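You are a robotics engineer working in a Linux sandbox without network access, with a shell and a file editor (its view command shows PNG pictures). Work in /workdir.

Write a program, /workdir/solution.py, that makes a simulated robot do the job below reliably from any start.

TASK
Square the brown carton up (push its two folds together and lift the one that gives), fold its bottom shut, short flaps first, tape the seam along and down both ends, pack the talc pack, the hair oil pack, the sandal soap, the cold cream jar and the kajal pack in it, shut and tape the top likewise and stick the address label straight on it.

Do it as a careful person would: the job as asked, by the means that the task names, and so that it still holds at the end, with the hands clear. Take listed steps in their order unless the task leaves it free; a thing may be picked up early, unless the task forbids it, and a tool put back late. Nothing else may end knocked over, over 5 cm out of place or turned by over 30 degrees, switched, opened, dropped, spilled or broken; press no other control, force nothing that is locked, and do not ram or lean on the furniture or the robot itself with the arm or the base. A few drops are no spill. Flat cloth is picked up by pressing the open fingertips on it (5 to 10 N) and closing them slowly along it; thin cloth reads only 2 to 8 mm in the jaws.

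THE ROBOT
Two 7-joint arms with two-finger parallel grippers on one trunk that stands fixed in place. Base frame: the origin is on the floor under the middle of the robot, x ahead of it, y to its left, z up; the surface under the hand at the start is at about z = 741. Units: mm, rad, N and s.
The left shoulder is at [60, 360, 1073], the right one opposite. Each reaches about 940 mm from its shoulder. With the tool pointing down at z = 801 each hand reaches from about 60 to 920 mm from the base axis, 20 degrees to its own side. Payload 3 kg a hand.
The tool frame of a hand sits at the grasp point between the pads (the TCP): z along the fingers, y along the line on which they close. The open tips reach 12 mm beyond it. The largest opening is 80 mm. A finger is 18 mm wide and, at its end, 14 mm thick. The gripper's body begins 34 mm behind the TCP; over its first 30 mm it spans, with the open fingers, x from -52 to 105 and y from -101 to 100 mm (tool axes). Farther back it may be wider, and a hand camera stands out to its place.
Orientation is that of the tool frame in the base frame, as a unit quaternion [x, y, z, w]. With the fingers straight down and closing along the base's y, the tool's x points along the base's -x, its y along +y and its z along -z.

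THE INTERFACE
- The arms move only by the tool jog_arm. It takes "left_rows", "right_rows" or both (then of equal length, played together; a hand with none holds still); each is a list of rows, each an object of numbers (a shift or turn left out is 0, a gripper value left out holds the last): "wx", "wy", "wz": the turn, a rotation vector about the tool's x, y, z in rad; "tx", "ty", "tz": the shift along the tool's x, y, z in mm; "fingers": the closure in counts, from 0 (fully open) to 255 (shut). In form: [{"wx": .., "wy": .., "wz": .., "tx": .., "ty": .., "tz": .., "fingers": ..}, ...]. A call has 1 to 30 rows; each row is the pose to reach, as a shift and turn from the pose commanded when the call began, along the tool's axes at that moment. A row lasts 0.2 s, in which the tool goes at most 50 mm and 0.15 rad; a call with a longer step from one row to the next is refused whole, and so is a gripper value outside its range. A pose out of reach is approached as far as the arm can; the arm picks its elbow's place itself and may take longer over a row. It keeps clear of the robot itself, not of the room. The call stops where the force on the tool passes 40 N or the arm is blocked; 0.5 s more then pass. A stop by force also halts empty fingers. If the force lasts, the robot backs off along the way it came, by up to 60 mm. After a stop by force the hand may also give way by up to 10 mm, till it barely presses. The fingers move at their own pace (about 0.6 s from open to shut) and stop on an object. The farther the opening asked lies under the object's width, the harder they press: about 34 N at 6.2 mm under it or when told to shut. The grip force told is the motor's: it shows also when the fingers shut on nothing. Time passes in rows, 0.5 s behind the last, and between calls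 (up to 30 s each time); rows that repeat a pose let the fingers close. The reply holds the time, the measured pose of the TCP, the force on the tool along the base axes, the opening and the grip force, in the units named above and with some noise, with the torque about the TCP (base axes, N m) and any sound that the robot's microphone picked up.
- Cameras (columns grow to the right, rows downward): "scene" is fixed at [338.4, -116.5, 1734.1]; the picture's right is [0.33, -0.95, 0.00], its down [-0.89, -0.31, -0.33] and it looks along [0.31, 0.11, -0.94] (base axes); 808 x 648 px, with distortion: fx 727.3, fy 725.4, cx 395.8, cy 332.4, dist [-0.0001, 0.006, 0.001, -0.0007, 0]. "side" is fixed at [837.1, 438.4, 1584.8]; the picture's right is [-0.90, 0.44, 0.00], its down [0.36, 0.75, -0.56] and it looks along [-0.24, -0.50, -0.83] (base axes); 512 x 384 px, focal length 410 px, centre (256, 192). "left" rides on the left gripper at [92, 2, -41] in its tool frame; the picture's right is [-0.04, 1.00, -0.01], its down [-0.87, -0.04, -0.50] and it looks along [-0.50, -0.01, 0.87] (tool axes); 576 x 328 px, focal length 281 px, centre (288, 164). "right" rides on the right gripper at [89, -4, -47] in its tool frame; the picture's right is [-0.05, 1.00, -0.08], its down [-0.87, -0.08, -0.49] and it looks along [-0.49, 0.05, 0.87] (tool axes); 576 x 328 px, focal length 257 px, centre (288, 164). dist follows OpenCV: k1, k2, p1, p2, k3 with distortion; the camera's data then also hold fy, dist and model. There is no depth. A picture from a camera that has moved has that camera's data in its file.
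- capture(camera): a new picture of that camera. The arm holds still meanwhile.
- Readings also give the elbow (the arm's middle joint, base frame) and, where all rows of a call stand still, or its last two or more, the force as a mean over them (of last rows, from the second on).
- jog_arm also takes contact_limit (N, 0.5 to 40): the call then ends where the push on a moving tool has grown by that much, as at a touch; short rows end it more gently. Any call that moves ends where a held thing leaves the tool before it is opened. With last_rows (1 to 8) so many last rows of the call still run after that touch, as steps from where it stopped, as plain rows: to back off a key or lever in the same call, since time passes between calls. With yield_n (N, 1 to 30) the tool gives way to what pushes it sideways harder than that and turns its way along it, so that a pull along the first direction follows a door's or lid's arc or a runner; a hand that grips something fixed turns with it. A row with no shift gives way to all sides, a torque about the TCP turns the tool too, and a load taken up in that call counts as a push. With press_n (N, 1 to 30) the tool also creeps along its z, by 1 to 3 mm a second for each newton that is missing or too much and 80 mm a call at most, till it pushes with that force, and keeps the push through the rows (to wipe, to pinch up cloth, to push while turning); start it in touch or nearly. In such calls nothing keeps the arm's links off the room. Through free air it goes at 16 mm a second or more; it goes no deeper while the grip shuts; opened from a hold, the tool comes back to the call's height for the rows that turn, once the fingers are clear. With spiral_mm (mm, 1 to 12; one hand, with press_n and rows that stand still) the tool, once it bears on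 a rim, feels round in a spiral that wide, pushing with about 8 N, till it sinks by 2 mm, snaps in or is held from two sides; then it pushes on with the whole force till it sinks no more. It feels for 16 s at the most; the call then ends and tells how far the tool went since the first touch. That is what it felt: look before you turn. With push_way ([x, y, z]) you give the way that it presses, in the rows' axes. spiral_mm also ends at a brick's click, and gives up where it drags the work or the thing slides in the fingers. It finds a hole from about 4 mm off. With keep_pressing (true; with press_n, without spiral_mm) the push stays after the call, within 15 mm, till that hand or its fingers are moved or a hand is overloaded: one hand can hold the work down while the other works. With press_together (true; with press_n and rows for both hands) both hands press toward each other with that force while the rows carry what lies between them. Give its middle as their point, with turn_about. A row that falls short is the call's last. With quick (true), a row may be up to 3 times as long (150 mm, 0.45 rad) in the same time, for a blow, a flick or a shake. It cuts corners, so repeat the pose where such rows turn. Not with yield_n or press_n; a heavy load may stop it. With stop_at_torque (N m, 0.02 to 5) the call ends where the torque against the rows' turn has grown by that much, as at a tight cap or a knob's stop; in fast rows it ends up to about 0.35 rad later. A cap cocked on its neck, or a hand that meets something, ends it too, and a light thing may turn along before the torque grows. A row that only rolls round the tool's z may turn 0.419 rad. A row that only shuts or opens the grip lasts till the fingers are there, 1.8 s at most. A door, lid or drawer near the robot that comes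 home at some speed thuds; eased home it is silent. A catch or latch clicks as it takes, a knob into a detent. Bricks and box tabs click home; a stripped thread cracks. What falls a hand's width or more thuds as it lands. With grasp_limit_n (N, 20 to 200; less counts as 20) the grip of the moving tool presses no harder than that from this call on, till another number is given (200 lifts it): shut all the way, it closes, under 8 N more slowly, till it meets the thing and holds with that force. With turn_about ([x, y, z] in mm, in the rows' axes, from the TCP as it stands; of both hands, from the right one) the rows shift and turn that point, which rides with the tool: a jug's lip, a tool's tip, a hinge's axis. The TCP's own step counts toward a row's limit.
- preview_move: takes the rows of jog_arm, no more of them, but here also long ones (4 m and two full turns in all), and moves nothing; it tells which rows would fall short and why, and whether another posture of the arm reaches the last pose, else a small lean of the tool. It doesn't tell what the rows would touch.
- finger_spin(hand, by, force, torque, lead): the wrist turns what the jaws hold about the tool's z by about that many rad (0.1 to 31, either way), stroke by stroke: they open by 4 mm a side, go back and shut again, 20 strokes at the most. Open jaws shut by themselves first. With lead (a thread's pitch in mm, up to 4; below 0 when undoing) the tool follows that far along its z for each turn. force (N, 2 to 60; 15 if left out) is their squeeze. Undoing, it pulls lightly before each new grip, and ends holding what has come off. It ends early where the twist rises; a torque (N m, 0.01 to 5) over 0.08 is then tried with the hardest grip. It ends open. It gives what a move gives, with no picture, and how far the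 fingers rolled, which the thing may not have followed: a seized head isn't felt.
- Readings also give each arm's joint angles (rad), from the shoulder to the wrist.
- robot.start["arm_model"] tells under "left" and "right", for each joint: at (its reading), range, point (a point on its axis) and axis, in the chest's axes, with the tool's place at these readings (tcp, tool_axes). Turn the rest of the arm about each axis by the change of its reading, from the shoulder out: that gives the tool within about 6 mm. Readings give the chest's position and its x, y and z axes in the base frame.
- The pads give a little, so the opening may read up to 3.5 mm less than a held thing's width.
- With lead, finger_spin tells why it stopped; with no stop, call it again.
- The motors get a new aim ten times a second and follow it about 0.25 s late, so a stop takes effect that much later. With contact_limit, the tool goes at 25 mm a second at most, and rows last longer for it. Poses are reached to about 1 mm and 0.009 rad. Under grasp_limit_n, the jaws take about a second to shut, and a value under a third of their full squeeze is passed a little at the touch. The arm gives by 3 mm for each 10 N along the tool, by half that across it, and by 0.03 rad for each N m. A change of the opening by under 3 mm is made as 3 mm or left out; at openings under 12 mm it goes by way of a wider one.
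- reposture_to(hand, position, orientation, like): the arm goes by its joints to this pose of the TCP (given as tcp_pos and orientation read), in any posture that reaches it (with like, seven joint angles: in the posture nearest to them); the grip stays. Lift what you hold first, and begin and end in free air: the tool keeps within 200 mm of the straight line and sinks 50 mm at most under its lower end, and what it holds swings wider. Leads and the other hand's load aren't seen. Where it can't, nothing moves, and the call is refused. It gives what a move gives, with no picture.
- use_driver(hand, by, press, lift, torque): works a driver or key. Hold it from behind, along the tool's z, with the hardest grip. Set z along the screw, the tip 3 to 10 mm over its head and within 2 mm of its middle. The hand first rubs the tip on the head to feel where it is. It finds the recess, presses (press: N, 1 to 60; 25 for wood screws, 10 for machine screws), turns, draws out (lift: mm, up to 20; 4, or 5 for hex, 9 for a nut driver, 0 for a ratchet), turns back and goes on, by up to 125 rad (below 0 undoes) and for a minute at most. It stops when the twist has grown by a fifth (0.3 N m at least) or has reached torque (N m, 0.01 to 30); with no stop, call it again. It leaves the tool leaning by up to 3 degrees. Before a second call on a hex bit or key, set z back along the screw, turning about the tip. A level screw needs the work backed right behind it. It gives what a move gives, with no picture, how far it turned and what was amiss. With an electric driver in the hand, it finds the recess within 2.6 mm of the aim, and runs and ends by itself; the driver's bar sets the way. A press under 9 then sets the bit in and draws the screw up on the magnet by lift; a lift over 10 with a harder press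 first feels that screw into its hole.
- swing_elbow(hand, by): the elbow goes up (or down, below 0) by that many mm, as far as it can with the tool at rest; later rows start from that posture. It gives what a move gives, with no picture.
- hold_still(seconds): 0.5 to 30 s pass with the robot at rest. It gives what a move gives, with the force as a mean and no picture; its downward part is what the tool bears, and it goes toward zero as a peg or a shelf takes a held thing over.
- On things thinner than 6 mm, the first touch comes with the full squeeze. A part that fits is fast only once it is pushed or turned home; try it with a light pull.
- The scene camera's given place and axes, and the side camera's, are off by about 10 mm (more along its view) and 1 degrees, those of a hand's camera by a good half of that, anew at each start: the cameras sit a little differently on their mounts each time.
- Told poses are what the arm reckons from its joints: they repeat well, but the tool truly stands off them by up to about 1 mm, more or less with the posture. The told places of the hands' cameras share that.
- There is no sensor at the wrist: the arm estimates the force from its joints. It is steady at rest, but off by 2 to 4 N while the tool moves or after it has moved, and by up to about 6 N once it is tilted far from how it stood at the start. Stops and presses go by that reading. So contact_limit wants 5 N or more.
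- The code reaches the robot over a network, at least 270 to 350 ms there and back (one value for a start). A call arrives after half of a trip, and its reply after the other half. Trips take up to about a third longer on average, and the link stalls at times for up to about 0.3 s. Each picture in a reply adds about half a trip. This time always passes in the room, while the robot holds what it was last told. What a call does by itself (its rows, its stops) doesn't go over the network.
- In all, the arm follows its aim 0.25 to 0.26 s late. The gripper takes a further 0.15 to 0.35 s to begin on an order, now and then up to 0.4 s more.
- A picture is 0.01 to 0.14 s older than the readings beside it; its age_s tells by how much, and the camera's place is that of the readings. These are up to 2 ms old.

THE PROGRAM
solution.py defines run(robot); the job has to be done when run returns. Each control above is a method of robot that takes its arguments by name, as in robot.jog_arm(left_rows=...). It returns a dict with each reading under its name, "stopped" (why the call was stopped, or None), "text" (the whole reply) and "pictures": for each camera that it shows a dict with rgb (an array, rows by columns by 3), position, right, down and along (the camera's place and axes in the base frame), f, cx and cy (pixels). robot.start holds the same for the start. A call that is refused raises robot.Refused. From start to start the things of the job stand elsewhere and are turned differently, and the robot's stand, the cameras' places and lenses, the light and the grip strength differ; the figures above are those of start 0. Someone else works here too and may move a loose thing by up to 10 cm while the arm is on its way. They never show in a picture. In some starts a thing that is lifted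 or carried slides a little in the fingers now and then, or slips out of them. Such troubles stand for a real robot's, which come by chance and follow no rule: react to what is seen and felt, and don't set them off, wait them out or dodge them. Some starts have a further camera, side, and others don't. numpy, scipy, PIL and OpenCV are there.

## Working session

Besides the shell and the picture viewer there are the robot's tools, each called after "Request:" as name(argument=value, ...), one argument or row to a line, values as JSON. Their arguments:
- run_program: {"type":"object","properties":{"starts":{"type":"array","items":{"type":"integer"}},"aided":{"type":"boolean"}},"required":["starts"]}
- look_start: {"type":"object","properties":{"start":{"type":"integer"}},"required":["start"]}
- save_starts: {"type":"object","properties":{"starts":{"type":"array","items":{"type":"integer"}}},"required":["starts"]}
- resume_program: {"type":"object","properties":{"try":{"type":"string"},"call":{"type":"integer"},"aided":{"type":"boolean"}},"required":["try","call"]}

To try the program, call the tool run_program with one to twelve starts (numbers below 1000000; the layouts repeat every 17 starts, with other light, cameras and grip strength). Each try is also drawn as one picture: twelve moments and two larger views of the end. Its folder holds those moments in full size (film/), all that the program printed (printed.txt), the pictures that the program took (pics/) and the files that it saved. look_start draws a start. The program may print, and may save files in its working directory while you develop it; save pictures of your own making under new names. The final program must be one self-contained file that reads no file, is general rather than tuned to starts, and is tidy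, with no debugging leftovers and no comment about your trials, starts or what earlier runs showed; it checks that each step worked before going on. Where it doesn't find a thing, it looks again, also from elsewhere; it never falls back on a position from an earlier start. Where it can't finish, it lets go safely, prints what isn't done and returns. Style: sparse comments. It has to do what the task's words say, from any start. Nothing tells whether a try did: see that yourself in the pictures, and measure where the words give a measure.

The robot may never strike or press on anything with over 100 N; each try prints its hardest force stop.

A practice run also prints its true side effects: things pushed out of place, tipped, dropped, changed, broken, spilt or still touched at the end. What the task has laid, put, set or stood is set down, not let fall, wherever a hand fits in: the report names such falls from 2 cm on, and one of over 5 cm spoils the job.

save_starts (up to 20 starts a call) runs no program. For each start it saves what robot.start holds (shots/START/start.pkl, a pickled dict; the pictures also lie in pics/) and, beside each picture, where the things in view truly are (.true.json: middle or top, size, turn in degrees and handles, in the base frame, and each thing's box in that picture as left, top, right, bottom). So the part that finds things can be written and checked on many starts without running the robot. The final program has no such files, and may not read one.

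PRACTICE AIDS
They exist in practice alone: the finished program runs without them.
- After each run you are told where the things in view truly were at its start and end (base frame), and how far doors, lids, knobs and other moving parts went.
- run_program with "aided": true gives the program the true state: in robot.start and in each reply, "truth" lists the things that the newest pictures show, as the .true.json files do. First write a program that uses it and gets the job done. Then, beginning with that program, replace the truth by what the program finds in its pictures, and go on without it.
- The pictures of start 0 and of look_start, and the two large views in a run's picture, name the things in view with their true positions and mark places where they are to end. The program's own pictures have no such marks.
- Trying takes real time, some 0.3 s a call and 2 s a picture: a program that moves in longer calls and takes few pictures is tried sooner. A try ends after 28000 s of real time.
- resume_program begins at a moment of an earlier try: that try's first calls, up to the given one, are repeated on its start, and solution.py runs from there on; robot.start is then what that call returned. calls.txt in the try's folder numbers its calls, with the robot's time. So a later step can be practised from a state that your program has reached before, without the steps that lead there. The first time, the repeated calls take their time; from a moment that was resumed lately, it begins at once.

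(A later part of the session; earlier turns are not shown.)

```bash
cd /workdir && cat src/e_carton.py src/f_tape.py
```

```text
# ---------------------------------------------------------------- the carton
# A carton's frame lies on the table under its middle, y along its length. Lying, its opening faces along x.

END, SIDE, FLAP = 114.0, 79.0, 76.0
UPRIGHT, INVERTED = 100.0, 174.0
ACROSS = flat_pose(0, 0, 0, -90)


def fences(K, half, z, tilt, roll=0.0, x=0.0):
    """Both hands with their open fingertips against two opposite walls; tilt is from level, for each or both."""
    return {h: K @ pose((x, 0, z), rot(EY, roll)) @ pose((0, s * half, 0), rot(EX, s * t) @ aim(-s * EY, EZ))
            @ pose((-7, 0, -12)) for (h, s), t in zip(SIDES, np.broadcast_to(tilt, 2))}


def flap_axes(outward, angle):
    """Along a flap from its crease, and out of its outer face; 0 is upright, 90 shut."""
    return EZ * cos(angle) - outward * sin(angle), outward * cos(angle) + EZ * sin(angle)


def tip_reach(R, normal):
    return 9 * abs(normal @ R[:, 0]) + 7 * abs(normal @ R[:, 1])


def carton_blocks(K):
    """What the carton takes up with its top flaps spread."""
    flaps = [Block(K @ flat_pose(0, 0, 0, yaw) @ pose((half, 0, UPRIGHT), rot(EY, 38)), (14, 2 * width + 8, FLAP + 4))
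             for yaw, half, width in ((0, SIDE, END), (90, END, SIDE), (180, SIDE, END), (270, END, SIDE))]
    return flaps + [Block(K, (2 * SIDE + 8, 2 * END + 8, UPRIGHT + 60))]


class Carton:
    def __init__(self, arms, eyes):
        self.arms, self.eyes = arms, eyes
        self.K, self.top, self.flaps = None, INVERTED, np.zeros(4)

    def drag(self, goal):
        arms = self.arms
        for attempt in range(7):
            F = self.K = self.eyes.flat(self.K)
            off = inv(goal) @ F
            if np.linalg.norm(off[:2, 3]) < 12 + 2 * attempt and abs(heading(off[:, 0])) < 4 + attempt:
                return
            hold = pose((-20, 0, 25), DOWN)
            arms.bring("right", [F @ hold, goal @ hold], 80)
            arms.go({"right": shifted(F @ hold, 12 * EZ)}, step=30)
            arms.move({"right": shifted(F @ hold, -10 * EZ)}, step=3, contact_limit=5)
            arms.move({"right": [arms.cmd["right"]] * 7 + [goal @ inv(F) @ arms.cmd["right"]]}, step=8, turn=0.03, press_n=10)
            self.K = goal
        raise Failed("the flat carton doesn't slide to where both hands reach it")

    def views(self, hands, camera):
        """From the hands' own sides, with their cameras above or below."""
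        likes = {hand: rot(EZ, 8) @ aim((0, -s, -1), camera) for hand, s in SIDES}
        return [self.eyes.look(hand, apply(self.K, (0, 0, 0.8 * self.top)), 190, likes[hand]) for hand in hands]

    def see_lying(self):
        self.K, (angle,) = self.eyes.carton(self.views(HANDS, EZ), self.K, lying_shape, [76], [12])
        return angle

    def see(self, hands=HANDS, camera=EZ):
        self.locate(self.views(hands, camera))

    def locate(self, views, hidden=()):
        self.K, measures = self.eyes.carton(views, self.K, standing_shape, (self.top, 0, *self.flaps), (0, 1.5, 12, 12, 12, 12), hidden)
        self.flaps = measures[2:]
        self.eyes.fixed["carton"] = carton_blocks(self.K)

    def square(self, goal):
        """Pushes the folds together, lifts the right one and leans the walls past square, so that they stay up."""
        arms, F = self.arms, self.K

        def left(F, y, z, lean):
            return F @ pose((0, y, z), rot(EX, -lean) @ aim(-EZ, EY)) @ pose((9, 0, -12))

        def right(F, y, z):
            return F @ pose((0, y, z), rot(EX, 14) @ DOWN) @ pose((0, 30, -12))

        def rising(a, radius=None):
            s = np.interp(a, (33, 72), (0, 1))
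            G, radius = blend(F, goal, s), radius or np.interp(a, (35, 50, 100, 120), (142, 146, 146, 150))
            y, z = np.interp(a, (35, 50, 68), (177, 182, 186)), np.interp(a, (13, 33, 72), (0, 2, 6.5))
            return {"left": left(G, y, floor["left"] + z, 11 + 14 * s),
                    "right": right(G, -35 - radius * cos(a), floor["right"] + level * (1 - s) + s + radius * sin(a))}

        def beside(z):
            return {"left": left(F, 196, z, 11), "right": right(F, -196, z + 2)}

        def squeeze():
            return (arms.force("left") - arms.force("right")) @ F[:3, 1] / 2

        floor, level = dict.fromkeys(HANDS, 0.0), 3.0
        arms.bring_both([beside(24), rising(90)], 60)
        arms.grip("left", 48)
        arms.go(beside(11), step=5)
        for hand in HANDS:
            if not arms.move({hand: beside(-8)[hand]}, step=1, contact_limit=6):
                raise Failed("the table isn't felt beside the carton")
            floor[hand] = arms.cmd[hand][2, 3] - beside(0)[hand][2, 3]
            arms.go({hand: shifted(arms.cmd[hand], 2 * EZ)})
        # The right finger has to bear on the upper layer alone: lower, the carton lifts as a plate; higher, it slips.
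        for _ in range(4):
            arms.go([{h: shifted(T, 17 * s * F[:3, 1]) for (h, s), T in zip(SIDES, rising(2).values())}, rising(2)], step=2.5)
            pushed = squeeze()
            stiff = pushed > 6 and (arms.move([rising(a) for a in (4, 8, 13, 19, 25, 30, 35)], step=3) or squeeze() > pushed + 7)
            print("   squeeze", level, pushed, squeeze())
            if not stiff and squeeze() > 6:
                break
            arms.go([rising(2), beside(floor["left"] + 12)], step=4)
            level += 1.1 if stiff else -1.3
        else:
            raise Failed("neither fold of the carton gives")
        arms.go([rising(a) for a in range(40, 91, 5)], step=6)
        arms.go({"left": [left(goal, 215, 50, 25), left(goal, 380, 290, 25)]})
        arms.go({"right": [rising(a)["right"] for a in range(95, 131, 5)]}, step=8)
        arms.go({"right": [rising(a, 150)["right"] for a in range(125, 84, -5)]}, step=8)
        arms.go({"right": [rising(72, 152)["right"], rising(68, 200)["right"]]}, step=8)
        self.K = goal @ pose((0, 52, 0))

    def stand(self, goal):
        """Rolls the lying carton onto its top flaps."""
        arms, K = self.arms, self.K
        lying = lambda half, z: fences(K, half, z, 12, -45, -4)
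        standing = lambda half, z: fences(goal, half, z, 12, 45, 26)
        arms.bring_both([lying(END + 30, 200), lying(END, 105), standing(END, 128)], 64)
        arms.go(lying(END + 25, 105), step=30)
        arms.go(lying(END - 4, 105), step=4)
        arms.go(lying(END - 4, 180), step=10)
        arms.go([fences(blend(K, goal, s), END - 4, 180, 12, 90 * s - 45, 30 * s - 4) for s in np.linspace(0, 1, 19)], turn=0.03)
        arms.go([standing(END - 4, 140), standing(END - 4, 128)], step=6)
        arms.go([standing(END + 8, 128), fences(goal, END + 35, 150, 20, 45)], step=6)
        self.K = goal

    def shut(self):
        """At each end one finger folds and holds the short flap while the other, closing, draws a long flap over it."""
        arms, K = self.arms, self.K @ pose((0, 0, self.top - 2))

        def hands(short, side, x, long=None, r=50, out=0, up=0):
            poses = {}
            for h, s in SIDES:
                roll, span = 18, 94
                for _ in range(4):
                    R = rot(EY, -side * roll) @ rot(EX, s * 22) @ aim(-s * EY, EZ)
                    along, face = flap_axes(s * EY, short)
                    tip = (side * x, s * (END - 2 + out), up - 4 + max(roll - 35, 0) / 10) \
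                        + np.interp(short, (-40, -5), (50, 26)) * along + face * (2 + tip_reach(R, face) - np.clip(short / 5, 0, 4))
                    if long is not None:
                        along, face = flap_axes(side * EX, long)
                        v = (side * (SIDE - 2), tip[1], 0) + r * along + face * (2 + tip_reach(R, face)) - tip
                        roll, span = deg(np.arctan2(v[2], side * v[0])), min(94, np.linalg.norm(v))
                poses[h] = K @ pose(tip + R[:, 1] * np.sign(R[0, 1]) * side * span / 2, R) @ pose((0, 0, -12))
            return poses, span - 14

        def through(steps, **options):
            arms.go([p for p, _ in steps], opening=[o for _, o in steps], **options)

        first, second, start = (6, 3, 69, 50), (-10, 18, 99, 54), -42 if min(self.flaps[1::2]) < -12 else -7
        arms.bring_both([hands(start, -1, 6, out=35)[0], hands(105, -1, 6, 60)[0], hands(105, 1, 6, 60)[0]], 80)
        through([hands(f, -1, 6) for f in range(start, 106, 7)], step=6)
        for k, (side, (x, g0, g1, r)) in enumerate(((-1, first), (1, first), (1, second), (-1, second))):
            if k % 2:
                through([hands(80, side, x + 14, out=45, up=10), hands(80, side, x + 14, up=10)], step=8)
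            if k:
                through([hands(80, side, x, up=10), hands(105, side, x)], step=6)
            through([hands(105, side, x, g, r) for g in (*range(g0, g1, 3), *range(g1, g1 - 56, -4))], step=2.5)
            through([hands(80, side, x, g1 - 58, r, out=out, up=10) for out in ((0,) if k == 1 else (0, 45))], step=10)
        straddle = lambda y, z: fences(K, y, z, 22)
        arms.go([straddle(140, 105), straddle(68, 105)], opening=80, step=15)
        angles = (30, 45, 60, 75, 90)
        arms.go([straddle(68, 60 * cos(g) + 17) for g in angles], opening=[min(80, 158 - 120 * sin(g)) for g in angles], step=5)
        arms.go([straddle(68, 95), straddle(END + 30, 95)], step=12)
        self.flaps = np.array([48, 88, 48, 88])

    def slide(self, goal):
        """Slides the shut carton by two opposite corners, each between the fingers of a hand; this also centres it."""
        arms, K = self.arms, self.K

        def hands(K, out, up=0):
            yaw = 0.45 * heading(K[:, 0]) - 11 - heading(K[:, 0])
            corner = pose((SIDE - 25 * cos(yaw), END + 25 * sin(yaw), self.top - 22 + up), rot(EZ, yaw)) @ pose((0, out + 2.5, 0))
            return {h: K @ flat_pose(0, 0, 0, 90 - 90 * s) @ corner @ pose(R=rot(EX, 42 - 6 * s) @ aim(-EY, EZ))
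                    @ pose((-7, 0, -12)) for h, s in SIDES}

        arms.bring_both([hands(K, 50, 30), hands(K, 0), hands(goal, 0), hands(goal, 28, 40)], 50)
        arms.go(hands(K, 25), step=10)
        arms.go(hands(K, 0), step=3)
        arms.go([hands(blend(K, goal, s), 0) for s in np.linspace(0, 1, 25)], step=8)
        arms.go([hands(goal, 10), hands(goal, 28, 40)], step=6)
        self.K = goal

    def turn_over(self, goal):
        """Takes the carton by its long walls, which face the hands, and sets it on its taped bottom."""
        arms, start, end = self.arms, self.K @ ACROSS, goal @ ACROSS

        def hands(K, half, z, roll):
            tilt = 10 * cos(roll)
            edge = 7 * np.sign(tilt)
            return {h: K @ pose((0, 0, z), rot(EY, roll)) @ pose((0, s * half, edge), rot(EX, s * tilt) @ aim(-s * EY, EZ))
                    @ pose((-edge, 0, -12)) for h, s in SIDES}

        low, held = 102, SIDE - 5
        turning = [hands(blend(end, start, -roll / 180), held, 205, roll) for roll in range(-180, 1, 5)]
        arms.bring_both([hands(start, SIDE + 25, 200, -180)] + turning[::6] + [hands(end, held, INVERTED - low, 0)], 80)
        arms.go(hands(start, SIDE + 22, low, -180), step=25)
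        arms.go(hands(start, held, low, -180), step=4)
        arms.go(turning, step=12, turn=0.045)
        arms.go(hands(end, held, INVERTED - low + 12, 0), step=12)
        arms.go(hands(end, held, INVERTED - low + 1, 0), step=3)
        arms.go(hands(end, SIDE + 8, INVERTED - low + 1, 0), step=3)
        arms.go(hands(end, SIDE + 60, 220, 0), step=30)
        self.K, self.top, self.flaps = goal, UPRIGHT, np.zeros(4)

    def swing(self, goal):
        """Turns the open carton round by its near short flap."""
        arms, goal = self.arms, goal @ flat_pose(0, 0, 0, 180)
        hold = pose((0, END - 2, UPRIGHT + FLAP - 22), DOWN)
        way = [blend(self.K, goal, s) @ hold for s in np.linspace(0, 1, 20)]
        arms.bring("right", way, 36)
        arms.go({"right": way[0]}, step=20)
        arms.grip("right", 0, grasp_limit_n=20)
        arms.go({"right": way}, step=10, turn=0.06)
        arms.grip("right", 36)
        self.K = goal @ flat_pose(0, 0, 0, 180)

    def spread(self, short, bend=76):
        """Hooks the two flaps that face the hands from inside and bends them outward."""
        arms = self.arms
        K, half, tilts = (self.K, END, (72, 78)) if short else (self.K @ ACROSS, SIDE, (64, 72))

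        def hands(angle, up=0):
            poses = {}
            for (h, s), tilt in zip(SIDES, tilts):
                R = rot(EX, s * tilt) @ aim(-s * EY, -EZ)
                along, face = flap_axes(s * EY, angle)
                behind = 20 * max(sin(90 - tilt + angle), 0)
                tip = (0, s * (half - 2), UPRIGHT - 6 + up) + 56 * along - face * (2 + tip_reach(R, face) + behind)
                poses[h] = K @ pose(tip, R) @ pose((0, 0, -12))
            return poses

        arms.bring_both([hands(10, 60), hands(10), hands(-bend)], 80)
        arms.go(hands(10), step=15)
        arms.go([hands(-f) for f in (*np.linspace(-5, bend, 14), *np.linspace(bend - 6, 12, 7))], step=7)
        arms.go(hands(-12, 80), step=20)
        self.flaps[int(short)::2] = -35

    def unspread(self, side, goal, bend):
        """Pinches a spread long flap and bends it back upright; the carton follows to goal."""
        arms = self.arms

        def hold(K, angle, out=0):
            return K @ pose((side * (SIDE - 2 + out), 0, UPRIGHT - 2), rot(EY, -side * angle)) @ pose((0, 0, 59 - out / 4), aim(-EZ, -EY))

        way = [hold(goal, angle) for angle in np.linspace(0, bend, 8)]
        arms.bring("right", [hold(self.K, 0, 36)] + way, 80)
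        arms.go({"right": hold(self.K, 0, 36)}, step=20)
        arms.grip("right", 24, grasp_limit_n=200)
        arms.go({"right": hold(self.K, 0)}, step=8, opening=0)
        arms.go({"right": way}, step=8, turn=0.06)
        arms.go({"right": way[::-1]}, step=8, turn=0.1)
        arms.grip("right", 40)
        self.K, self.flaps[1 - side] = goal, 0


# ---------------------------------------------------------------- the tape gun
# Its frame lies in the middle of the handle, x toward the head, z up as it lies.

HANDLE_Z = 29.0
ROLLER = pose((234, -32, 0))
NOSE = np.vstack([drum(234, -32, 12, (-25, 25)), (236, -39, -HANDLE_Z)])
TAPING_GRIP = pose((53, 0, 0), rot(EY, 9) @ DOWN)
SLIDING_GRIP = pose((53, 0, 0), rot(EY, -6) @ DOWN)
STRIP = 18  # The tape is heard to rip once for each 19 mm.


def gun_blocks(G):
    parts = (((7, 0), (132, 26, 44)), ((133, 26), (110, 110, 60)), ((210, -20), (76, 54, 58)))
    return [Block(G @ pose((*at, -HANDLE_Z)), size) for at, size in parts]


def rearing(G):
    """Stands the gun up with its nose on the table; lifted level, it would pivot between the fingers."""
    reared, way = G @ pose((-60, 0, 0), rot(EY, 50) @ rot(EX, 70) @ TAPING_GRIP[:3, :3]), []
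    for s in np.linspace(0, 1, 14):
        T = shifted(blend(G @ TAPING_GRIP, reared, s), 200 * s * (2 - s) * EY)
        lowest = apply(T @ inv(TAPING_GRIP), NOSE)[:, 2].min()
        way.append(shifted(T, (G[2, 3] - HANDLE_Z - lowest + 3 + 8 * s * s) * EZ))
    return way


def rolling(K, y, z, angle):
    """The hand that has the roller there over the seam, with the gun that steep."""
    x = -cos(angle) * EY - sin(angle) * EZ
    return K @ pose((0, y, z), np.column_stack([x, np.cross(-EX, x), -EX])) @ inv(ROLLER) @ TAPING_GRIP


class Gun:
    def __init__(self, arms, eyes):
        self.arms, self.eyes = arms, eyes
        self.G = self.home = self.roller = None
        self.laid = 0

    def take(self, grip, then):
        arms = self.arms
        self.G = G = self.eyes.gun(self.G)
        arms.bring("right", [G @ grip, then], 50)
        arms.go({"right": shifted(G @ grip, 45 * EZ)})
        arms.go({"right": G @ grip}, step=5, contact_limit=12)
        arms.take("right", 22, 200)

    def lay(self, grip, goal):
        self.arms.set_down("right", goal @ grip, 33)
        self.G, self.eyes.fixed["gun"] = goal, gun_blocks(goal)

    def shift(self, goal):
        self.take(SLIDING_GRIP, goal @ SLIDING_GRIP)
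        self.arms.go({"right": [shifted(G @ SLIDING_GRIP, 18 * EZ) for G in (self.G, goal)]}, step=12, turn=0.06)
        self.lay(SLIDING_GRIP, goal)

    def tape(self, K, firmer):
        """K lies on the carton's top."""
        arms = self.arms
        self.take(TAPING_GRIP, rearing(self.G)[-1])
        park, up = self.G, rearing(self.G)
        aloft = pose((*up[-1][:2, 3], K[2, 3] + 230), rolling(K, 0, 0, 70)[:3, :3])
        straddle = K @ pose((0, 68, 0), rot(EZ, -15) @ rot(EX, 48) @ aim(-EY, -EZ)) @ pose((-9, 0, -12))
        anchor = K @ pose((62, 0, 0), rot(EZ, -90) @ rot(EX, 48) @ aim(-EY, -EZ)) @ pose((-9, 0, -12))
        arms.go({"right": up + [aloft]}, step=20, turn=0.06)
        arms.bring("left", [straddle, anchor], 80)
        arms.go({"left": shifted(straddle, 75 * EZ)})
        self.hold_down(straddle)
        stroke = [rolling(K, *p) for p in ((-140, 45, 82), (-140, -45, 95), (-END, 12, 95), (END, 12, 65), (126, -42, 28))]
        arms.bring("right", stroke, step=25, turn=0.08)
        arms.go({"right": stroke[:2]}, step=20)
        try:
            self.lay_strip(K, straddle, anchor, firmer)
        finally:
            if "right" in arms.taken:
                y, z, angle = self.roller
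                arms.go({"right": [rolling(K, 1.2 * y, z, angle), rolling(K, 1.2 * y, 70, 70)][int(abs(y) < END - 5):]}, step=12)
                arms.bring("right", [aloft] + up[::-4], step=25, turn=0.08)
                arms.go({"left": shifted(arms.cmd["left"], 80 * EZ)}, step=15)
                arms.go({"right": [shifted(T, 13 * EZ) for T in up[::-1]]}, step=20, turn=0.08)
                self.lay(TAPING_GRIP, park)

    def hold_down(self, touch):
        arms = self.arms
        free = arms.force("left")[2]
        for depth in range(8, 24, 3):
            arms.go({"left": shifted(touch, -depth * EZ)}, step=6)
            if arms.force("left")[2] - free > 21:
                break
        print("   hold", depth, arms.force("left"))

    def lay_strip(self, K, straddle, anchor, firmer):
        """Up the far end, along the seam and down the near end; then the gun tips onto its blade."""
        arms = self.arms

        def roll(*places):
            arms.heard, self.roller = [], places[-1]
            arms.go({"right": [rolling(K, *p) for p in places]}, step=6, turn=0.06)
            self.laid += arms.heard.count("rip")

        def stick(place, stations, first, depth, deepest, more):
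            """Rolls from station to station, pressing deeper wherever no tape is heard to come off."""
            for k, station in enumerate(stations, first):
                enough = min(self.laid, k) + 1
                for trial in np.arange(depth, deepest, more):
                    roll(place(station, trial)); k in (0, 2, 15, 17) and print(f" ({trial:.0f} {100 * arms.last['right_ft_torque'][1]:.0f})", end="")
                    if self.laid >= enough:
                        depth = trial
                        break
                print(f" {station:.0f}:{trial:.1f}:{self.laid}", end="")
                if self.laid < k:
                    raise Failed("the tape doesn't come off the gun")
            return depth

        def top(y, depth):
            return y, 12 - depth, np.interp(y, (0, 100), (95, 70))

        seam = np.linspace(-105, 105, 12)
        depth = stick(lambda z, d: (d - 126, z, 95), (-44, -28, -9), 0, 1 + firmer, 24, 1.5)
        roll((depth - 126, -2, 95), (-123, 7, 95), (-120, 11, 95), (-END, 14, 95))
        depth = stick(top, seam[:4], 3, firmer - 1, 9, 0.8)
        arms.go({"left": [shifted(T, 25 * EZ) for T in (straddle, anchor)]}, step=20)
        self.hold_down(anchor)
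        stick(top, seam[4:], 7, depth, 9, 0.8)
        roll((END, 13, 58), (122, 10, 46), (126, 3, 36))
        depth = stick(lambda z, d: (126 - d, z, 28), (-9, -26, -41), 15, 1 + firmer, 20, 1.5)
        for angle in range(34, 65, 5):
            roll((126 - depth, -42, angle)); print(" cut", angle, end="")
            if "snap" in arms.heard:
                break
```

```bash
cd /workdir && cat src/g_goods.py
```

```text
# ---------------------------------------------------------------- the goods

BEDS = {TALC: ((8, -36, 58), -20), OIL: ((8, 33, 62), 18), SOAP: ((8, 5, 47), 0), JAR: ((10, 6, 66), 2), KAJAL: ((8, -53, 74), -22)}
PACKING = [(22, 0)]
SHIFTING = [(0, 0), (16, 0), (32, 0), (44, 0), (0, 13), (0, -13), (24, 13), (24, -13)]
FARTHEST = 880.0


def hold_on(size, yaw, lean, roll=0):
    """The tool in a thing's frame, closing across it and leaning back from the camera's side."""
    height = max(size[2] - 2 - 6 * bool(roll), 17.0 + (size[1] / 2 + 22) * abs(sin(roll)))
    ahead = max(lean - 22, 0) / 2 * (size[0] > 1.2 * size[1])
    return flat_pose(0, 0, 0, yaw) @ pose((ahead, 0, height), rot(EX, roll) @ rot(EY, -lean) @ aim(-EZ, EX))


class Planner:
    """Finds how a hand gets at a good among the other loose and the fixed things."""

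    def __init__(self, arms, on_table, loose, fixed):
        self.arms, self.on_table, self.loose, self.fixed = arms, on_table, loose, fixed
        self.later = self

    def foresee(self, carton):
        """Plans with the carton as it will stand, and returns room round the goods that it would shut off."""
        self.later, room = Planner(self.arms, self.on_table, self.loose, {**self.fixed, "carton": carton}), []
        for name, thing in self.loose.items():
            alone = Planner(self.arms, self.on_table, {name: thing}, self.later.fixed)
            beyond = np.linalg.norm((thing.T[:3, 3] - self.arms.chain["left"].shoulder)[:2]) > 872 and thing.T[1, 3] < 70
            if beyond and not alone.holds(name, thing.T, HANDS, SHIFTING, 9):
                room.append(Block(pose(thing.T[:3, 3] - 80 * EY), (120, 200, 100)))
        return room

    def others(self, name):
        return [b for n, b in self.loose.items() if n != name] + sum(self.fixed.values(), [])

    def holds(self, name, T, hands, slants, slack=0.0):
        """The hands and holds that reach the thing within slack of T and keep clear of all else, the easiest first."""
        size, others, found = self.loose[name].size, [b.grown(slack) for b in self.others(name)], []
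        for hand, (lean, roll), yaw in product(hands, slants, range(0, 360, 20 if name == JAR else 180)):
            chain, tool = self.arms.chain[hand], T @ hold_on(size, yaw, lean, roll)
            if chain.span(tool) < 702 - 1.5 * slack:
                room = clearance(outline(chain, tool, size[1] + 16), others)
                if room >= 3:
                    cost = max(chain.span(tool), 620) / 10 + lean / 10 + abs(roll) / 3 - min(room, 15)
                    found.append((cost, hand, (yaw, lean, roll)))
        return [f[1:] for f in sorted(found)]

    def packing_hold(self, name, T, slack=0.0):
        holds = (hold_on(self.loose[name].size, *how) for _, how in self.holds(name, T, ["right"], PACKING, slack))
        return next((hold for hold in holds if self.arms.reaches("right", [T @ hold], 0.05 + slack / 60)), None)

    def spots(self, name, barred, apart):
        """Free places for the thing, the nearest first."""
        thing, others = self.loose[name], self.others(name)
        places = sorted(product(range(520, 880, 20), range(-100, 400, 20)), key=lambda p: np.hypot(*(p - thing.T[:2, 3])))
        for (x, y), yaw in product(places, (0,) if name == JAR else (25, 0, 45, -25, -60)):
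            spot = Block(flat_pose(x, y, thing.T[2, 3], yaw), thing.size)
            points = spot.footprint()
            if (points[:, 0].max() < FARTHEST and self.on_table(points) and clearance(points, barred) > 12
                    and clearance(points, others) > apart):
                yield spot.T

    def shift(self, name, barred):
        """A hand, its holds and a place; unless it only has to leave the barred room, one that it can be packed from."""
        thing, others = self.loose[name], self.others(name)
        holds = [(hand, hold_on(thing.size, *how), hold_on(thing.size, *how[:2]))
                 for hand, how in self.holds(name, thing.T, HANDS, SHIFTING)[:8]]
        holds = [h for h in holds if self.arms.reaches(h[0], [thing.T @ h[1]])]
        for choosy, apart in product((True, False) if barred else (True,), (30, 12) if holds else ()):
            for spot in self.spots(name, barred, apart):
                if choosy and self.later.packing_hold(name, spot, 5) is None:
                    continue
                turns = [spot @ flat_pose(0, 0, 0, yaw) for yaw in range(0, 360, 30 if name == JAR else 180)]
                for (hand, hold, down), T in product(holds, sorted(turns, key=lambda T: gap(T, thing.T)[1])):
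                    chain = self.arms.chain[hand]
                    if (chain.span(T @ down) < 685 and clearance(outline(chain, T @ down, thing.size[1] + 16), others) > 7
                            and gap(T, thing.T)[1] < 2.6 and self.arms.reaches(hand, [thing.T @ hold, T @ down])):
                        return hand, hold, down, T
        return None

    def touches(self, name):
        """Hands, poses and openings that put one pad's edge on the thing's top; a bare fingertip's edge has no grip."""
        thing, found = self.loose[name], []
        for roll, yaw, side, lean, within in product((14, 21, 28), range(0, 360, 15), (1, -1), (0, 10, -10, 20, -20), (24, 17, 11)):
            opening = min(40.0, (thing.size[2] - 4) / sin(roll) - 18)
            edge = min(thing.size[:2] / 2 / (np.abs(rot(EZ, yaw * (name != JAR))[:2, 0]) + 1e-6))
            hold = (flat_pose(0, 0, thing.size[2], yaw) @ pose((edge - within, 0, 0), rot(EY, roll) @ aim(-EZ, side * EY))
                    @ pose(R=rot(EY, lean)) @ pose((8 * np.sign(lean), side * opening / 2, -12)))
            for hand, chain in self.arms.chain.items():
                if chain.span(thing.T @ hold) < 704:
                    rest = outline(chain, thing.T @ hold, opening, [side])
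                    room = min(clearance(rest, self.others(name) + [thing]), rest[:, 2].min() - thing.T[2, 3])
                    if room > 3:
                        found.append((roll / 4 + lean ** 2 / 40 - within / 2 - min(room, 8), yaw, hand, hold, opening))
        return [f[1:] for f in sorted(found, key=lambda f: f[0])]

    def draw(self, name):
        """A touch, and a place that it draws the thing to and where that can be gripped."""
        thing, others, touches = self.loose[name], self.others(name), self.touches(name)
        near, far = min(clearance(thing.footprint(), others), 9) - 1, max(thing.footprint()[:, 0].max(), FARTHEST)
        for grips in ((["right"], PACKING), (HANDS, SHIFTING[:3]), (HANDS, SHIFTING)):
            for distance, course in product(range(20, 170, 15), range(0, 360, 15)):
                way = [shifted(thing.T, d * rot(EZ, course)[:, 0]) for d in np.linspace(0, distance, 6)]
                swept = [Block(T, thing.size).footprint() for T in way]
                if (swept[-1][:, 0].max() > far or clearance(np.vstack(swept), others) < near
                        or not self.on_table(way[-1][None, :3, 3]) or not self.holds(name, way[-1], *grips, 9)):
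                    continue
                for yaw, hand, hold, opening in touches:
                    if (abs(wrap(heading(thing.T[:, 0]) + yaw - course)) < 50
                            and all(clearance(outline(self.arms.chain[hand], T @ hold, opening), others) > 3 for T in way)
                            and self.arms.reaches(hand, [way[0] @ hold, way[-1] @ hold])):
                        return hand, hold, opening, way[-1]
        return None


class Goods:
    def __init__(self, arms, eyes):
        self.arms, self.eyes, self.loose = arms, eyes, eyes.goods
        self.plan = Planner(arms, eyes.on_table, eyes.goods, eyes.fixed)

    def hover(self, name, hand, hold, then, opening):
        """Looks at the thing from just before that hold; False if it isn't where it was."""
        arms, was = self.arms, self.loose[name]
        arms.rest(HANDS[hand == "left"])
        before = was.T @ pose((0, 0, 60)) @ hold @ pose((0, 0, -60))

        def approach():
            arms.bring(hand, [before, was.T @ hold] + then, opening)
            arms.go({hand: before})

        approach()
        moved, turned = gap(was.T, self.eyes.good(name, hand).T)
        if moved > 8 or turned > 0.15:
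            return False
        if gap(arms.cmd[hand], before)[0] > 1:
            arms.rest(HANDS[hand == "left"])
            approach()
        return True

    def pick(self, name, hand, hold, then):
        arms = self.arms
        if not self.hover(name, hand, hold, then, self.loose[name].size[1] + 16):
            return False
        thing = self.loose[name]
        arms.go({hand: shifted(thing.T @ hold, 45 * EZ)}, step=25)
        arms.go({hand: thing.T @ hold}, step=5, contact_limit=8)
        arms.take(hand, thing.size[1], 20)
        arms.go({hand: shifted(thing.T @ hold, 12 * EZ)}, step=3)
        return True

    def shift(self, name, hand, hold, down, spot):
        arms = self.arms
        if self.pick(name, hand, hold, [spot @ down]):
            thing = self.loose[name]
            for height in range(12, 220, 14):
                way = [shifted(blend(thing.T, spot, s), height * EZ) for s in np.linspace(0, 1, 16)]
                swept = [outline(arms.chain[hand], T @ H, thing.size[1]) for T in way for H in (hold, down)]
                if clearance(np.vstack(swept + [Block(T, thing.size).footprint() for T in way]), self.plan.others(name)) > 10:
                    break
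            arms.go({hand: [way[0] @ hold, way[-1] @ down]}, step=20, turn=0.09)
            arms.set_down(hand, spot @ down)
            self.loose[name] = Block(spot, thing.size)

    def draw(self, name, hand, hold, opening, spot):
        arms = self.arms
        if self.hover(name, hand, hold, [spot @ hold], opening):
            thing = self.loose[name]
            arms.go({hand: shifted(thing.T @ hold, 30 * EZ)}, step=20)
            if arms.move({hand: shifted(thing.T @ hold, -7 * EZ)}, step=2, contact_limit=5):
                arms.move({hand: shifted(arms.cmd[hand], spot[:3, 3] - thing.T[:3, 3])}, step=5, press_n=6,
                          push_way=(-arms.cmd[hand][2, :3]).tolist()); print('   drawn to', spot[:2, 3])
            arms.go({hand: shifted(arms.cmd[hand], 60 * EZ) @ pose((0, 0, -60))}, step=20)
            self.loose[name] = Block(spot, thing.size)
            self.eyes.good(name, hand)

    def move(self, name, barred):
        plan = self.plan.shift(name, barred)
        if plan:
            self.shift(name, *plan)
        elif not self.plan.holds(name, self.loose[name].T, HANDS, SHIFTING[:1], 9):
            plan = self.plan.draw(name)
            if plan:
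                self.draw(name, *plan)
        return bool(plan)

    def ease(self, name, barred):
        """One step toward having the thing where it is wanted: moves it, or else a neighbour."""
        thing = self.loose[name]
        if self.move(name, barred):
            return
        around = Block(pose(thing.T[:3, 3] - 50 * EX), (300, 230, 100))
        for other in sorted(set(self.loose) - {name}, key=lambda n: gap(self.loose[n].T, thing.T)[0]):
            if clearance(self.loose[other].footprint(), [around]) < 0 and self.move(other, barred + [around]):
                return
        raise Failed(f"no hand gets at the {name}")

    def make_room(self, zone, barred):
        for _ in range(14):
            inside = [n for n, b in self.loose.items() if clearance(b.footprint(), zone) < 0]
            if not inside:
                return
            self.ease(max(inside, key=lambda n: bool(self.plan.holds(n, self.loose[n].T, HANDS, SHIFTING))), zone + barred)
        raise Failed("the goods can't be moved off the place for the carton")

    def pack(self, name, carton, place, roll):
        """Lays the thing across the carton; the hand, which barely fits, rolls to reach toward an end."""
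        arms = self.arms
        inside = pose(place, rot(EX, roll) @ rot(EY, -PACKING[0][0]) @ aim(-EZ, EX))
        for _ in range(10):
            if name not in self.loose:
                return
            hold = self.plan.packing_hold(name, self.loose[name].T)
            if hold is None:
                self.ease(name, [])
            elif self.pick(name, "right", hold, []):
                thing = self.loose[name]
                arms.bring("right", [carton.K @ inside], step=22, turn=0.09)
                arms.go({"right": shifted(carton.K @ inside, 170 * EZ)}, step=22)
                held = Block(arms.cmd["right"] @ inv(hold), thing.size).grown(4)
                carton.locate([self.eyes.snap("right")], [corners(held)])
                K, goal = carton.K, carton.K @ inside
                arms.go({"right": shifted(goal, 85 * EZ)}, step=22)
                why = arms.move({"right": goal}, step=5, contact_limit=12); print('   placed', name, bool(why), gap(arms.cmd['right'], goal)[0], arms.force('right'), arms.joints('right'))
                del self.loose[name]
                arms.grip("right", arms.width("right") + 8)
                arms.go({"right": shifted(arms.cmd["right"], 14 * K[:3, :3] @ rot(EX, roll)[:, 2])}, step=4)
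                arms.go({"right": shifted(arms.cmd["right"], 170 * EZ)}, step=20)
        raise Failed(f"the {name} can't be picked up")

    def widen(self, K):
        """Opens the fingers between the packs, to make a bed for the next."""
        arms = self.arms
        low = K @ pose((8, 5, 47), rot(EY, -22) @ aim(-EZ, EX))
        arms.go({"right": [shifted(low, 150 * EZ), shifted(low, 90 * EZ)]}, step=25, opening=0)
        why = arms.move({"right": low}, step=5, contact_limit=12); print('   widen', bool(why))
        arms.go({"right": [arms.cmd["right"]] * 12}, opening=np.linspace(15, 68, 12))
        arms.grip("right", 55)
        arms.go({"right": shifted(low, 180 * EZ)}, step=20)
```

```bash
cd /workdir && cat src/h_eyes.py src/i_job.py
```

```text
# ---------------------------------------------------------------- seeing

SIZES = {TALC: (105, 52, 30), OIL: (108, 36, 36), SOAP: (78, 50, 27), JAR: (50, 50, 34), KAJAL: (85, 24, 20)}
FEEDER_TOP = 75.0
SURVEY = {"left": ((660, 230, 0, 38), (660, -10, -10, 38), (690, 300, -90, 55), (640, -60, -70, 55), (600, 150, 180, 0)),
          "right": ((660, -620, 0, 38), (660, -300, 0, 38), (660, -20, 5, 38), (640, -150, 80, 55), (690, -450, 90, 55),
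                    (620, -520, 180, 0))}


def pack_shape(length, width, height):
    return [cuboid(length / 2, width / 2, (0, height))]


def lid_shape(_, width, height):
    return [drum(0, 0, width / 2, (0.68 * height, height))]


def label_shape(wider):
    return [cuboid(57 + wider, 38 + wider, (0,))]


def gun_shape(wider):
    return [cuboid((-60 - wider, 68 + wider), 11 + wider, (16.5, 41.5)), drum(130, 26, 36 + wider, (53.5,))]


def flat_shape(wider):
    boards = ((124, -182, 38, 9), (120, 30, 182, 5), (124, -32, 182, 0), (120, -182, -30, 3), (46, -185, 0, 7), (46, -9, 185, 2))
    return [cuboid(x + wider, (right - wider, left + wider), (z, z + 4)) for x, right, left, z in boards]


def lying_shape(angle):
    lean = np.array([EX, EY, (0, -cos(angle), sin(angle))])
    return [np.vstack([cuboid(124, END - 7, SIDE), cuboid(120, END, SIDE - 7)]) @ lean + SIDE * sin(angle) * EZ]


def standing_shape(top, shear, *flaps):
    """The flaps' angles go round from the one at +x, a long one."""
    parts = [np.vstack([cuboid(SIDE, END - 5, (0, top - 2)), cuboid(SIDE - 5, END, (4, top - 6))])]
    for k, angle in enumerate(flaps):
        half, width, crease = (END, SIDE, top - 6) if k % 2 else (SIDE, END, top - 2)
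        parts.append(apply(flat_pose(0, 0, crease, 90 * k) @ pose((half - 2, 0, 0), rot(EY, -angle)), cuboid(2, width - 7, (0, FLAP))))
    return [part + part[:, :1] * sin(shear) * EY for part in parts]


def corners(block):
    return apply(block.T, pack_shape(*block.size)[0])


def place_of(T):
    return (*T[:3, 3], heading(T[:, 0]))


def peaks(image, count):
    tops = np.argwhere(image == ndimage.maximum_filter(image, 15))
    return sorted(map(tuple, tops), key=image.__getitem__, reverse=True)[:count]


class Eyes:
    """Finds things with the hands' cameras and keeps where they are."""

    def __init__(self, arms):
        self.arms, self.table = arms, TABLE
        self.goods, self.fixed = {}, {}
        self.offset, self.tone = dict.fromkeys(HANDS, np.eye(4)), dict.fromkeys(HANDS, 0.0)
        self.colours = {hand: dict(COLOURS) for hand in HANDS}
        self.rim = self.top = None

    def snap(self, hand):
        arms = self.arms
        view = View(arms.call("capture", camera=hand)["pictures"][hand], hand)
        view.T, view.log, view.colours = view.T @ self.offset[hand], view.log - self.tone[hand], self.colours[hand]
        fingers = [apply(arms.measured(hand), finger(side, arms.width(hand))) for side in (1, -1)]
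        view.clear = view.cover(fingers, 14) == 0
        return view

    def look(self, hand, target, distance, R=DOWN):
        """A picture from above and that far off, with the hand tilted from R about its y."""
        arms = self.arms
        ahead = unit(np.cross(R[:, 1], EZ))
        side = np.sign(ahead @ R @ (-0.5, 0, 0.87))
        shoulder = arms.chain[hand].shoulder[:2]
        out = (target - side * distance * ahead)[:2] - shoulder
        T = pose((*(shoulder + out * min(1, 660 / np.linalg.norm(out))), arms.high + 30), aim(-EZ, -ahead))
        for _ in range(4):
            x, y, z = apply(inv(T), target) - (90, 0, -44)
            T = T @ pose(R=rot(EY, deg(np.arctan2(x, z)) + 30) @ rot(EX, -0.2 * deg(np.arctan2(y, z))))
        arms.bring(hand, [T], 80)
        return self.snap(hand)

    def overview(self, hand, x, y, yaw, lean):
        self.arms.bring(hand, [flat_pose(x, y, self.arms.high, yaw) @ pose(R=rot(EY, -lean) @ aim(-EZ, EX))], 80)
        return self.snap(hand)

    def look_round(self, aside=0):
        views = []
        self.arms.rest("right")
        for hand, stops in SURVEY.items():
            views += [self.overview(hand, x - aside / 2, y + aside, yaw, lean) for x, y, yaw, lean in stops]
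            self.arms.rest(hand)
        return views

    def grid(self, height):
        return np.stack(np.meshgrid(np.arange(430, 1000, 4), np.arange(-960, 540, 4), self.table + height, indexing="ij"), -1)[:, :, 0]

    def adjust(self, views):
        """Calibrates the cameras' places and colours, and finds the table's top."""
        offset = calibrate(views)
        for hand in HANDS:
            own = [view for view in views if view.hand == hand]
            colours = np.vstack([sample(view.log, view.project(self.grid(0)[40:115, 45:315])).reshape(-1, 3) for view in own])
            colours = colours[colours.max(1) > np.nanmedian(colours[:, 1]) - 0.6]
            warmth = colours[:, 0] - colours[:, 2]
            tone = np.median(colours[abs(warmth - np.percentile(warmth, 35)) < 0.08], 0)
            self.offset[hand], self.tone[hand] = self.offset[hand] @ offset[hand], self.tone[hand] + tone
            for view in own:
                view.T, view.log = view.T @ offset[hand], view.log - tone
        patches = ndimage.label(ndimage.binary_opening(Fit(views, "table", None).plan(self.grid(0)) > 0.5, iterations=3))[0]
        top = np.isin(patches, patches[45:115, 75:310]) & (patches > 0)
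        self.rim = cv2.convexHull(self.grid(0)[top][:, :2].astype(np.float32))
        self.top = cv2.fillConvexPoly(np.zeros(top.shape), cv2.convexHull(np.argwhere(top)[:, ::-1]), 1)

    def on_table(self, points, margin=12):
        return all(cv2.pointPolygonTest(self.rim, (float(p[0]), float(p[1])), True) > margin for p in points)

    def others(self, name):
        blocks = {**{n: [b] for n, b in self.goods.items()}, **self.fixed}
        return [corners(b) for n in blocks if n != name for b in blocks[n]]

    def spots(self, fit, height, radius, count=3):
        grid = self.grid(height)
        plan = fit.plan(grid) * ndimage.binary_erosion(self.top, iterations=5)
        stands_out = ndimage.gaussian_filter(plan, radius / 4) - 0.5 * ndimage.gaussian_filter(plan, radius / 2)
        return [grid[spot][:2] for spot in peaks(stands_out, count)]

    def accept(self, what, fits, least):
        numbers, quality = max(fits, key=lambda fit: fit[1])
        if quality < least:
            raise Unseen(f"the {what} isn't seen")
        return flat_pose(*numbers[:4]), numbers[4:]

    def find_label(self, views, near=None):
        """The label on its feeder; without near, also the table's height, from the feeder's."""
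        fit, grid = Fit(views, "label", label_shape), self.grid(FEEDER_TOP)
        plan, nearby = fit.plan(grid, 0.6), lattice((-100, 100), (-100, 100), (0, 0), 4)
        matches, yaws = [], range(-40, 41, 5)
        for yaw in yaws:
            x, y, _ = (nearby @ rot(EZ, yaw)).T
            label = (abs(x) < 55) & (abs(y) < 36)
            frame = (abs(x - 26) < 54) & (abs(y) < 54) & ((x > 59) | (abs(y) > 40))
            matches.append(cv2.filter2D(np.log(plan + 0.1), -1, (label / label.sum() - frame / frame.sum()).reshape(51, 51).T))
        matches = np.array(matches) * self.top
        guesses = [np.array([*grid[spot], yaws[matches[:, spot[0], spot[1]].argmax()], 0.4]) for spot in peaks(matches.max(0), 4)]
        spread = np.array([10, 10, 8 * (near is None), 8, 0.7])
        L = self.accept("address label", [fit.refine(guess, guess, spread) for guess in guesses], 0.5)[0]
        self.table = L[2, 3] - FEEDER_TOP
        self.fixed["feeder"] = [Block(L @ pose((26, 0, -FEEDER_TOP)), (118, 120, FEEDER_TOP)),
                                Block(L @ pose((0, 0, -FEEDER_TOP)), (118, 80, FEEDER_TOP + 2))]
        return L

    def find_gun(self, views):
        fit = Fit(views, "red", gun_shape, self.others("gun"))
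        fits = [fit.best([(*(hub - rot(EZ, yaw)[:2, :2] @ (130, 26)), self.table, yaw, 0) for yaw in range(0, 360, 4)], (6, 6, 0, 3, 0.7))
                for hub in self.spots(fit, 53, 25)]
        G = self.accept("tape gun", fits, 0.6)[0] @ pose((0, 0, HANDLE_Z))
        self.fixed["gun"] = gun_blocks(G)
        return G

    def find_flat(self, views):
        fit = Fit(views, "card", flat_shape, self.others("carton"))
        guesses = [(*spot, self.table, yaw, 0) for spot in self.spots(fit, 8, 90) for yaw in range(-60, 61, 10)]
        F = self.accept("flat carton", [fit.best(guesses, (20, 20, 0, 6, 0.7))], 0.5)[0]
        self.fixed["carton"] = [Block(F, (252, 374, 14))]
        return F

    def find_good(self, name, views, near=None):
        """Near where it was and as large, or else anywhere on the table, lying on either long face."""
        fit, boxy = Fit(views, name, pack_shape if name != JAR else lid_shape, self.others(name)), name != JAR
        length, width, height = SIZES[name]
        if near:
            fits = [fit.best([(*place_of(near.T), *near.size)], (10, 10, 0, 12 * boxy, boxy, 1, 0.5))]
        else:
            fits = [fit.best([(*spot, self.table, yaw, *size) for yaw in range(0, 1 + 160 * boxy, 20)],
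                             (8, 8, 0, 12 * boxy, *(0.06 * np.multiply(size, (boxy, 1, 1)))))
                    for spot in self.spots(fit, 0.7 * height, width / 2.5)
                    for size in [(length, width, height), (length, height, width)][:1 + (name in (TALC, SOAP))]]
        T, size = self.accept(name, fits, 0.55)
        self.goods[name] = Block(T, size if boxy else size[[1, 1, 2]])
        return self.goods[name]

    def survey(self, aside):
        views = self.look_round(aside)
        self.adjust(views)
        self.goods.clear()
        self.fixed.clear()
        found = self.find_label(views), self.find_gun(views)
        for name in GOODS:
            self.find_good(name, views)
        F = self.find_flat(views)
        for hand in HANDS:
            card = apply(F, lattice((-100, 100), (-160, 160), (9, 9)))[None]
            logs = np.hstack([sample(view.log, view.project(card)) for view in views if view.hand == hand])
            self.colours[hand]["card"] = colour_of(np.nanmedian(logs[0], 0))
        return (*found, F)

    def insist(self, find, views):
        try:
            return find(views)
        except Unseen:
            return find(self.look_round())

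    def good(self, name, hand):
        try:
            return self.find_good(name, [self.snap(hand)], self.goods[name])
        except Unseen:
            views = [self.look(hand, self.goods[name].T[:3, 3], 150, rot(EZ, yaw) @ DOWN) for yaw in (-35, 35)]
            return self.insist(lambda views: self.find_good(name, views), views)

    def flat(self, near):
        return self.insist(self.find_flat, [self.look("right", near[:3, 3], 70)])

    def gun(self, near):
        return self.insist(self.find_gun, [self.look("right", apply(near, (60, 10, 0)), 50)])

    def label(self, near):
        x, y = near[:2, 3]
        return self.insist(lambda views: self.find_label(views, near), [self.overview("left", x - 150, y, heading(near[:, 0]), 45)])

    def carton(self, views, near, shape, measures, spread, hidden=()):
        """The carton's frame and measures; it is looked for within a hand's width of near."""
        fit = Fit(views, "card", shape, self.others("carton") + list(hidden))
        fits = [fit.best([(*place_of(near), *measures)], (15, 15, 0, 6, *spread))]
        if fits[0][1] < 0.7:
            tries = product((-80, -40, 0, 40, 80), (-80, -40, 0, 40, 80), range(-60, 61, 20))
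            fits.append(fit.best([(*place_of(near @ flat_pose(x, y, 0, yaw)), *measures) for x, y, yaw in tries], (15, 15, 0, 6, *spread), 4))
        return self.accept("carton", fits, 0.5)


# ---------------------------------------------------------------- the job

def label_hold(frame, x, z, tilt):
    return frame @ pose((x, 0, z), rot(EY, tilt) @ aim(EX, EY)) @ pose((0, 0, -12))


class Job:
    def __init__(self, robot):
        self.arms = Arms(robot)
        self.eyes = Eyes(self.arms)
        self.carton, self.gun, self.goods = (part(self.arms, self.eyes) for part in (Carton, Gun, Goods))
        self.label = self.bench = None
        self.attempt = 0

    def turned(self, yaw):
        """The carton's place when its seam points at the robot."""
        x, y, z = self.bench[:3, 3]
        return flat_pose(x - 15, y, z, yaw)

    def survey(self):
        eyes = self.eyes
        self.label, self.gun.G, self.carton.K = eyes.survey(30 * self.attempt)
        self.gun.home, self.arms.high = self.gun.G, eyes.table + 315
        y = next((y for y in range(-280, -200, 5) if eyes.on_table([(790, y - 410)], 35)), -200)
        x = next((x for x in range(660, 680, 5) if eyes.on_table([(x, y)], 92)), 680)
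        self.bench = flat_pose(x, y, eyes.table, 8)

    def park_gun(self):
        self.gun.shift(flat_pose(650, self.bench[1, 3] - 410, self.eyes.table + HANDLE_Z, 5))

    def square(self):
        carton, bench = self.carton, self.bench
        flat = bench @ pose((0, -40, 0))
        room = [Block(bench, (270, 500, 100))] + self.goods.plan.foresee(carton_blocks(bench))
        self.goods.make_room([Block(blend(carton.K, flat, s), (256, 378, 14)) for s in np.linspace(0.15, 1, 7)], room)
        self.arms.rest("left")
        carton.drag(flat)
        self.goods.make_room(room, [])
        self.arms.rest("left")
        carton.drag(flat)
        carton.square(bench @ pose((0, -120, 0)))
        if carton.see_lying() < 55:
            raise Failed("the carton's walls don't stay up")

    def stand(self):
        self.carton.stand(self.bench)
        self.carton.see()

    def shut(self):
        if self.attempt:
            self.carton.see()
        self.gun.laid = 0
        self.carton.shut()
        self.carton.see()
        if min(self.carton.flaps[::2]) < 30:
            raise Failed("the long flaps don't stay folded")

    def tape(self):
        carton = self.carton
        if self.attempt:
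            carton.see()
        if np.any(np.greater(gap(carton.K, self.turned(82)), (10, 0.08))):
            carton.slide(self.turned(82))
            carton.see()
        self.gun.tape(carton.K @ pose((0, 0, carton.top)), 4.0 * (self.gun.laid > 0))
        if self.gun.laid < STRIP - self.attempt // 2:
            raise Failed("the tape isn't down all along")
        carton.flaps = np.full(4, 90.0)
        carton.see(camera=-EZ)
        if min(carton.flaps[::2]) < 65:
            raise Failed("the tape doesn't hold the flaps")

    def turn_over(self):
        self.carton.turn_over(self.turned(92))
        self.carton.see()

    def spread_long(self):
        self.carton.spread(short=False)
        self.carton.see(camera=-EZ)

    def swing(self):
        self.arms.rest("left")
        self.carton.swing(self.bench)
        self.carton.see(camera=-EZ)

    def spread_short(self):
        self.carton.spread(short=True)
        self.carton.see(camera=-EZ)

    def pack(self, name):
        self.goods.plan.later = self.goods.plan
        if name == SOAP:
            self.goods.widen(self.carton.K)
        self.goods.pack(name, self.carton, *BEDS[name])

    def unspread(self):
        for side, bend in ((1, 47), (-1, 42)):
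            self.carton.see(["right"], -EZ)
            self.carton.unspread(side, self.bench, bend)
        self.carton.see()

    def stick_label(self):
        arms, carton = self.arms, self.carton
        L = self.label = self.eyes.label(self.label)
        peel = [label_hold(L, x, z, 33) for x, z in ((-80, 4), (-45, 4), (-43, 10), (-41, 22), (-45, 45), (-70, 80), (-90, 130))]
        arms.bring("left", peel, 24)
        arms.go({"left": peel[0]}, step=25)
        arms.go({"left": peel[1]}, step=5)
        arms.grip("left", 0, grasp_limit_n=20)
        arms.go({"left": peel[2:]}, step=6)
        carton.see(["right"])
        arms.rest("right")
        goal = carton.K @ flat_pose(33, 0, UPRIGHT, -90)
        lay = [label_hold(goal, *p) for p in ((-15, 110, 35), (-14, 76, 35), (-15, 68, 36), (-22, 56, 42), (-29, 42, 50), (-34, 28, 57),
                                              (-35, 24, 58), (-50, 24, 58), (-75, 24, 58))]
        arms.bring("left", lay, step=25, turn=0.08)
        arms.go({"left": lay[0]}, step=20)
        arms.go({"left": lay[1:7]}, step=3, turn=0.04)
        arms.grip("left", 16)
        arms.go({"left": lay[7:]}, step=4)
        arms.go({"left": shifted(lay[-1], 60 * EZ)}, step=15)
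        self.label = goal

    def smooth_label(self):
        arms = self.arms
        guess = np.array([*place_of(self.label), 0.4])
        arms.rest("left")
        fit = Fit([self.eyes.look("right", self.label[:3, 3], 60, rot(EZ, guess[3]) @ DOWN)], "label", label_shape)
        fits = [fit.refine(guess + (x, y, 0, 0, 0), guess, np.array([20, 20, 0, 10, 0.7])) for x, y in product((-9, 0, 9), repeat=2)]
        L = self.eyes.accept("label on the carton", fits, 0.6)[0]
        presses = [L @ pose((x, 0, 12), DOWN) for x in (0, 22, 44, -22, -44)]
        arms.bring("right", presses, 30)
        for press in presses:
            arms.go({"right": shifted(press, 8 * EZ)}, step=25)
            arms.move({"right": shifted(press, -9 * EZ)}, step=3, contact_limit=7)
            arms.go({"right": shifted(press, 8 * EZ)})

    def put_gun_back(self):
        self.arms.rest("left")
        self.gun.shift(self.gun.home)
        self.arms.rest("right")

    def steps(self):
        packing = [(f"pack the {name}", lambda name=name: self.pack(name)) for name in GOODS]
        return [("look over the table", self.survey), ("lay the tape gun aside", self.park_gun),
                ("square the carton up", self.square), ("stand it bottom up", self.stand), ("fold the bottom shut", self.shut),
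                ("tape the bottom", self.tape), ("turn the carton over", self.turn_over),
                ("spread the long flaps", self.spread_long), ("turn the carton round", self.swing),
                ("spread the short flaps", self.spread_short), *packing, ("raise the long flaps", self.unspread),
                ("fold the top shut", self.shut), ("tape the top", self.tape), ("stick the label on", self.stick_label),
                ("press the label down", self.smooth_label), ("put the tape gun back", self.put_gun_back)]

    def manage(self, what, step):
        for self.attempt in range(4):
            try:
                step()
                return True
            except (Failed, self.arms.robot.Refused) as trouble:
                print(f"Trying to {what}: {trouble}.")
            try:
                self.arms.let_go()
            except (Failed, self.arms.robot.Refused) as trouble:
                print(f"Letting go: {trouble}.")
        return False

    def run(self):
        steps = self.steps()
        while steps and self.manage(*steps[0]):
            del steps[0]
        print("Not done: " + "; ".join(what for what, _ in steps) + "." if steps else "The parcel is packed, taped and labelled.")


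def run(robot):
    Job(robot).run()
```

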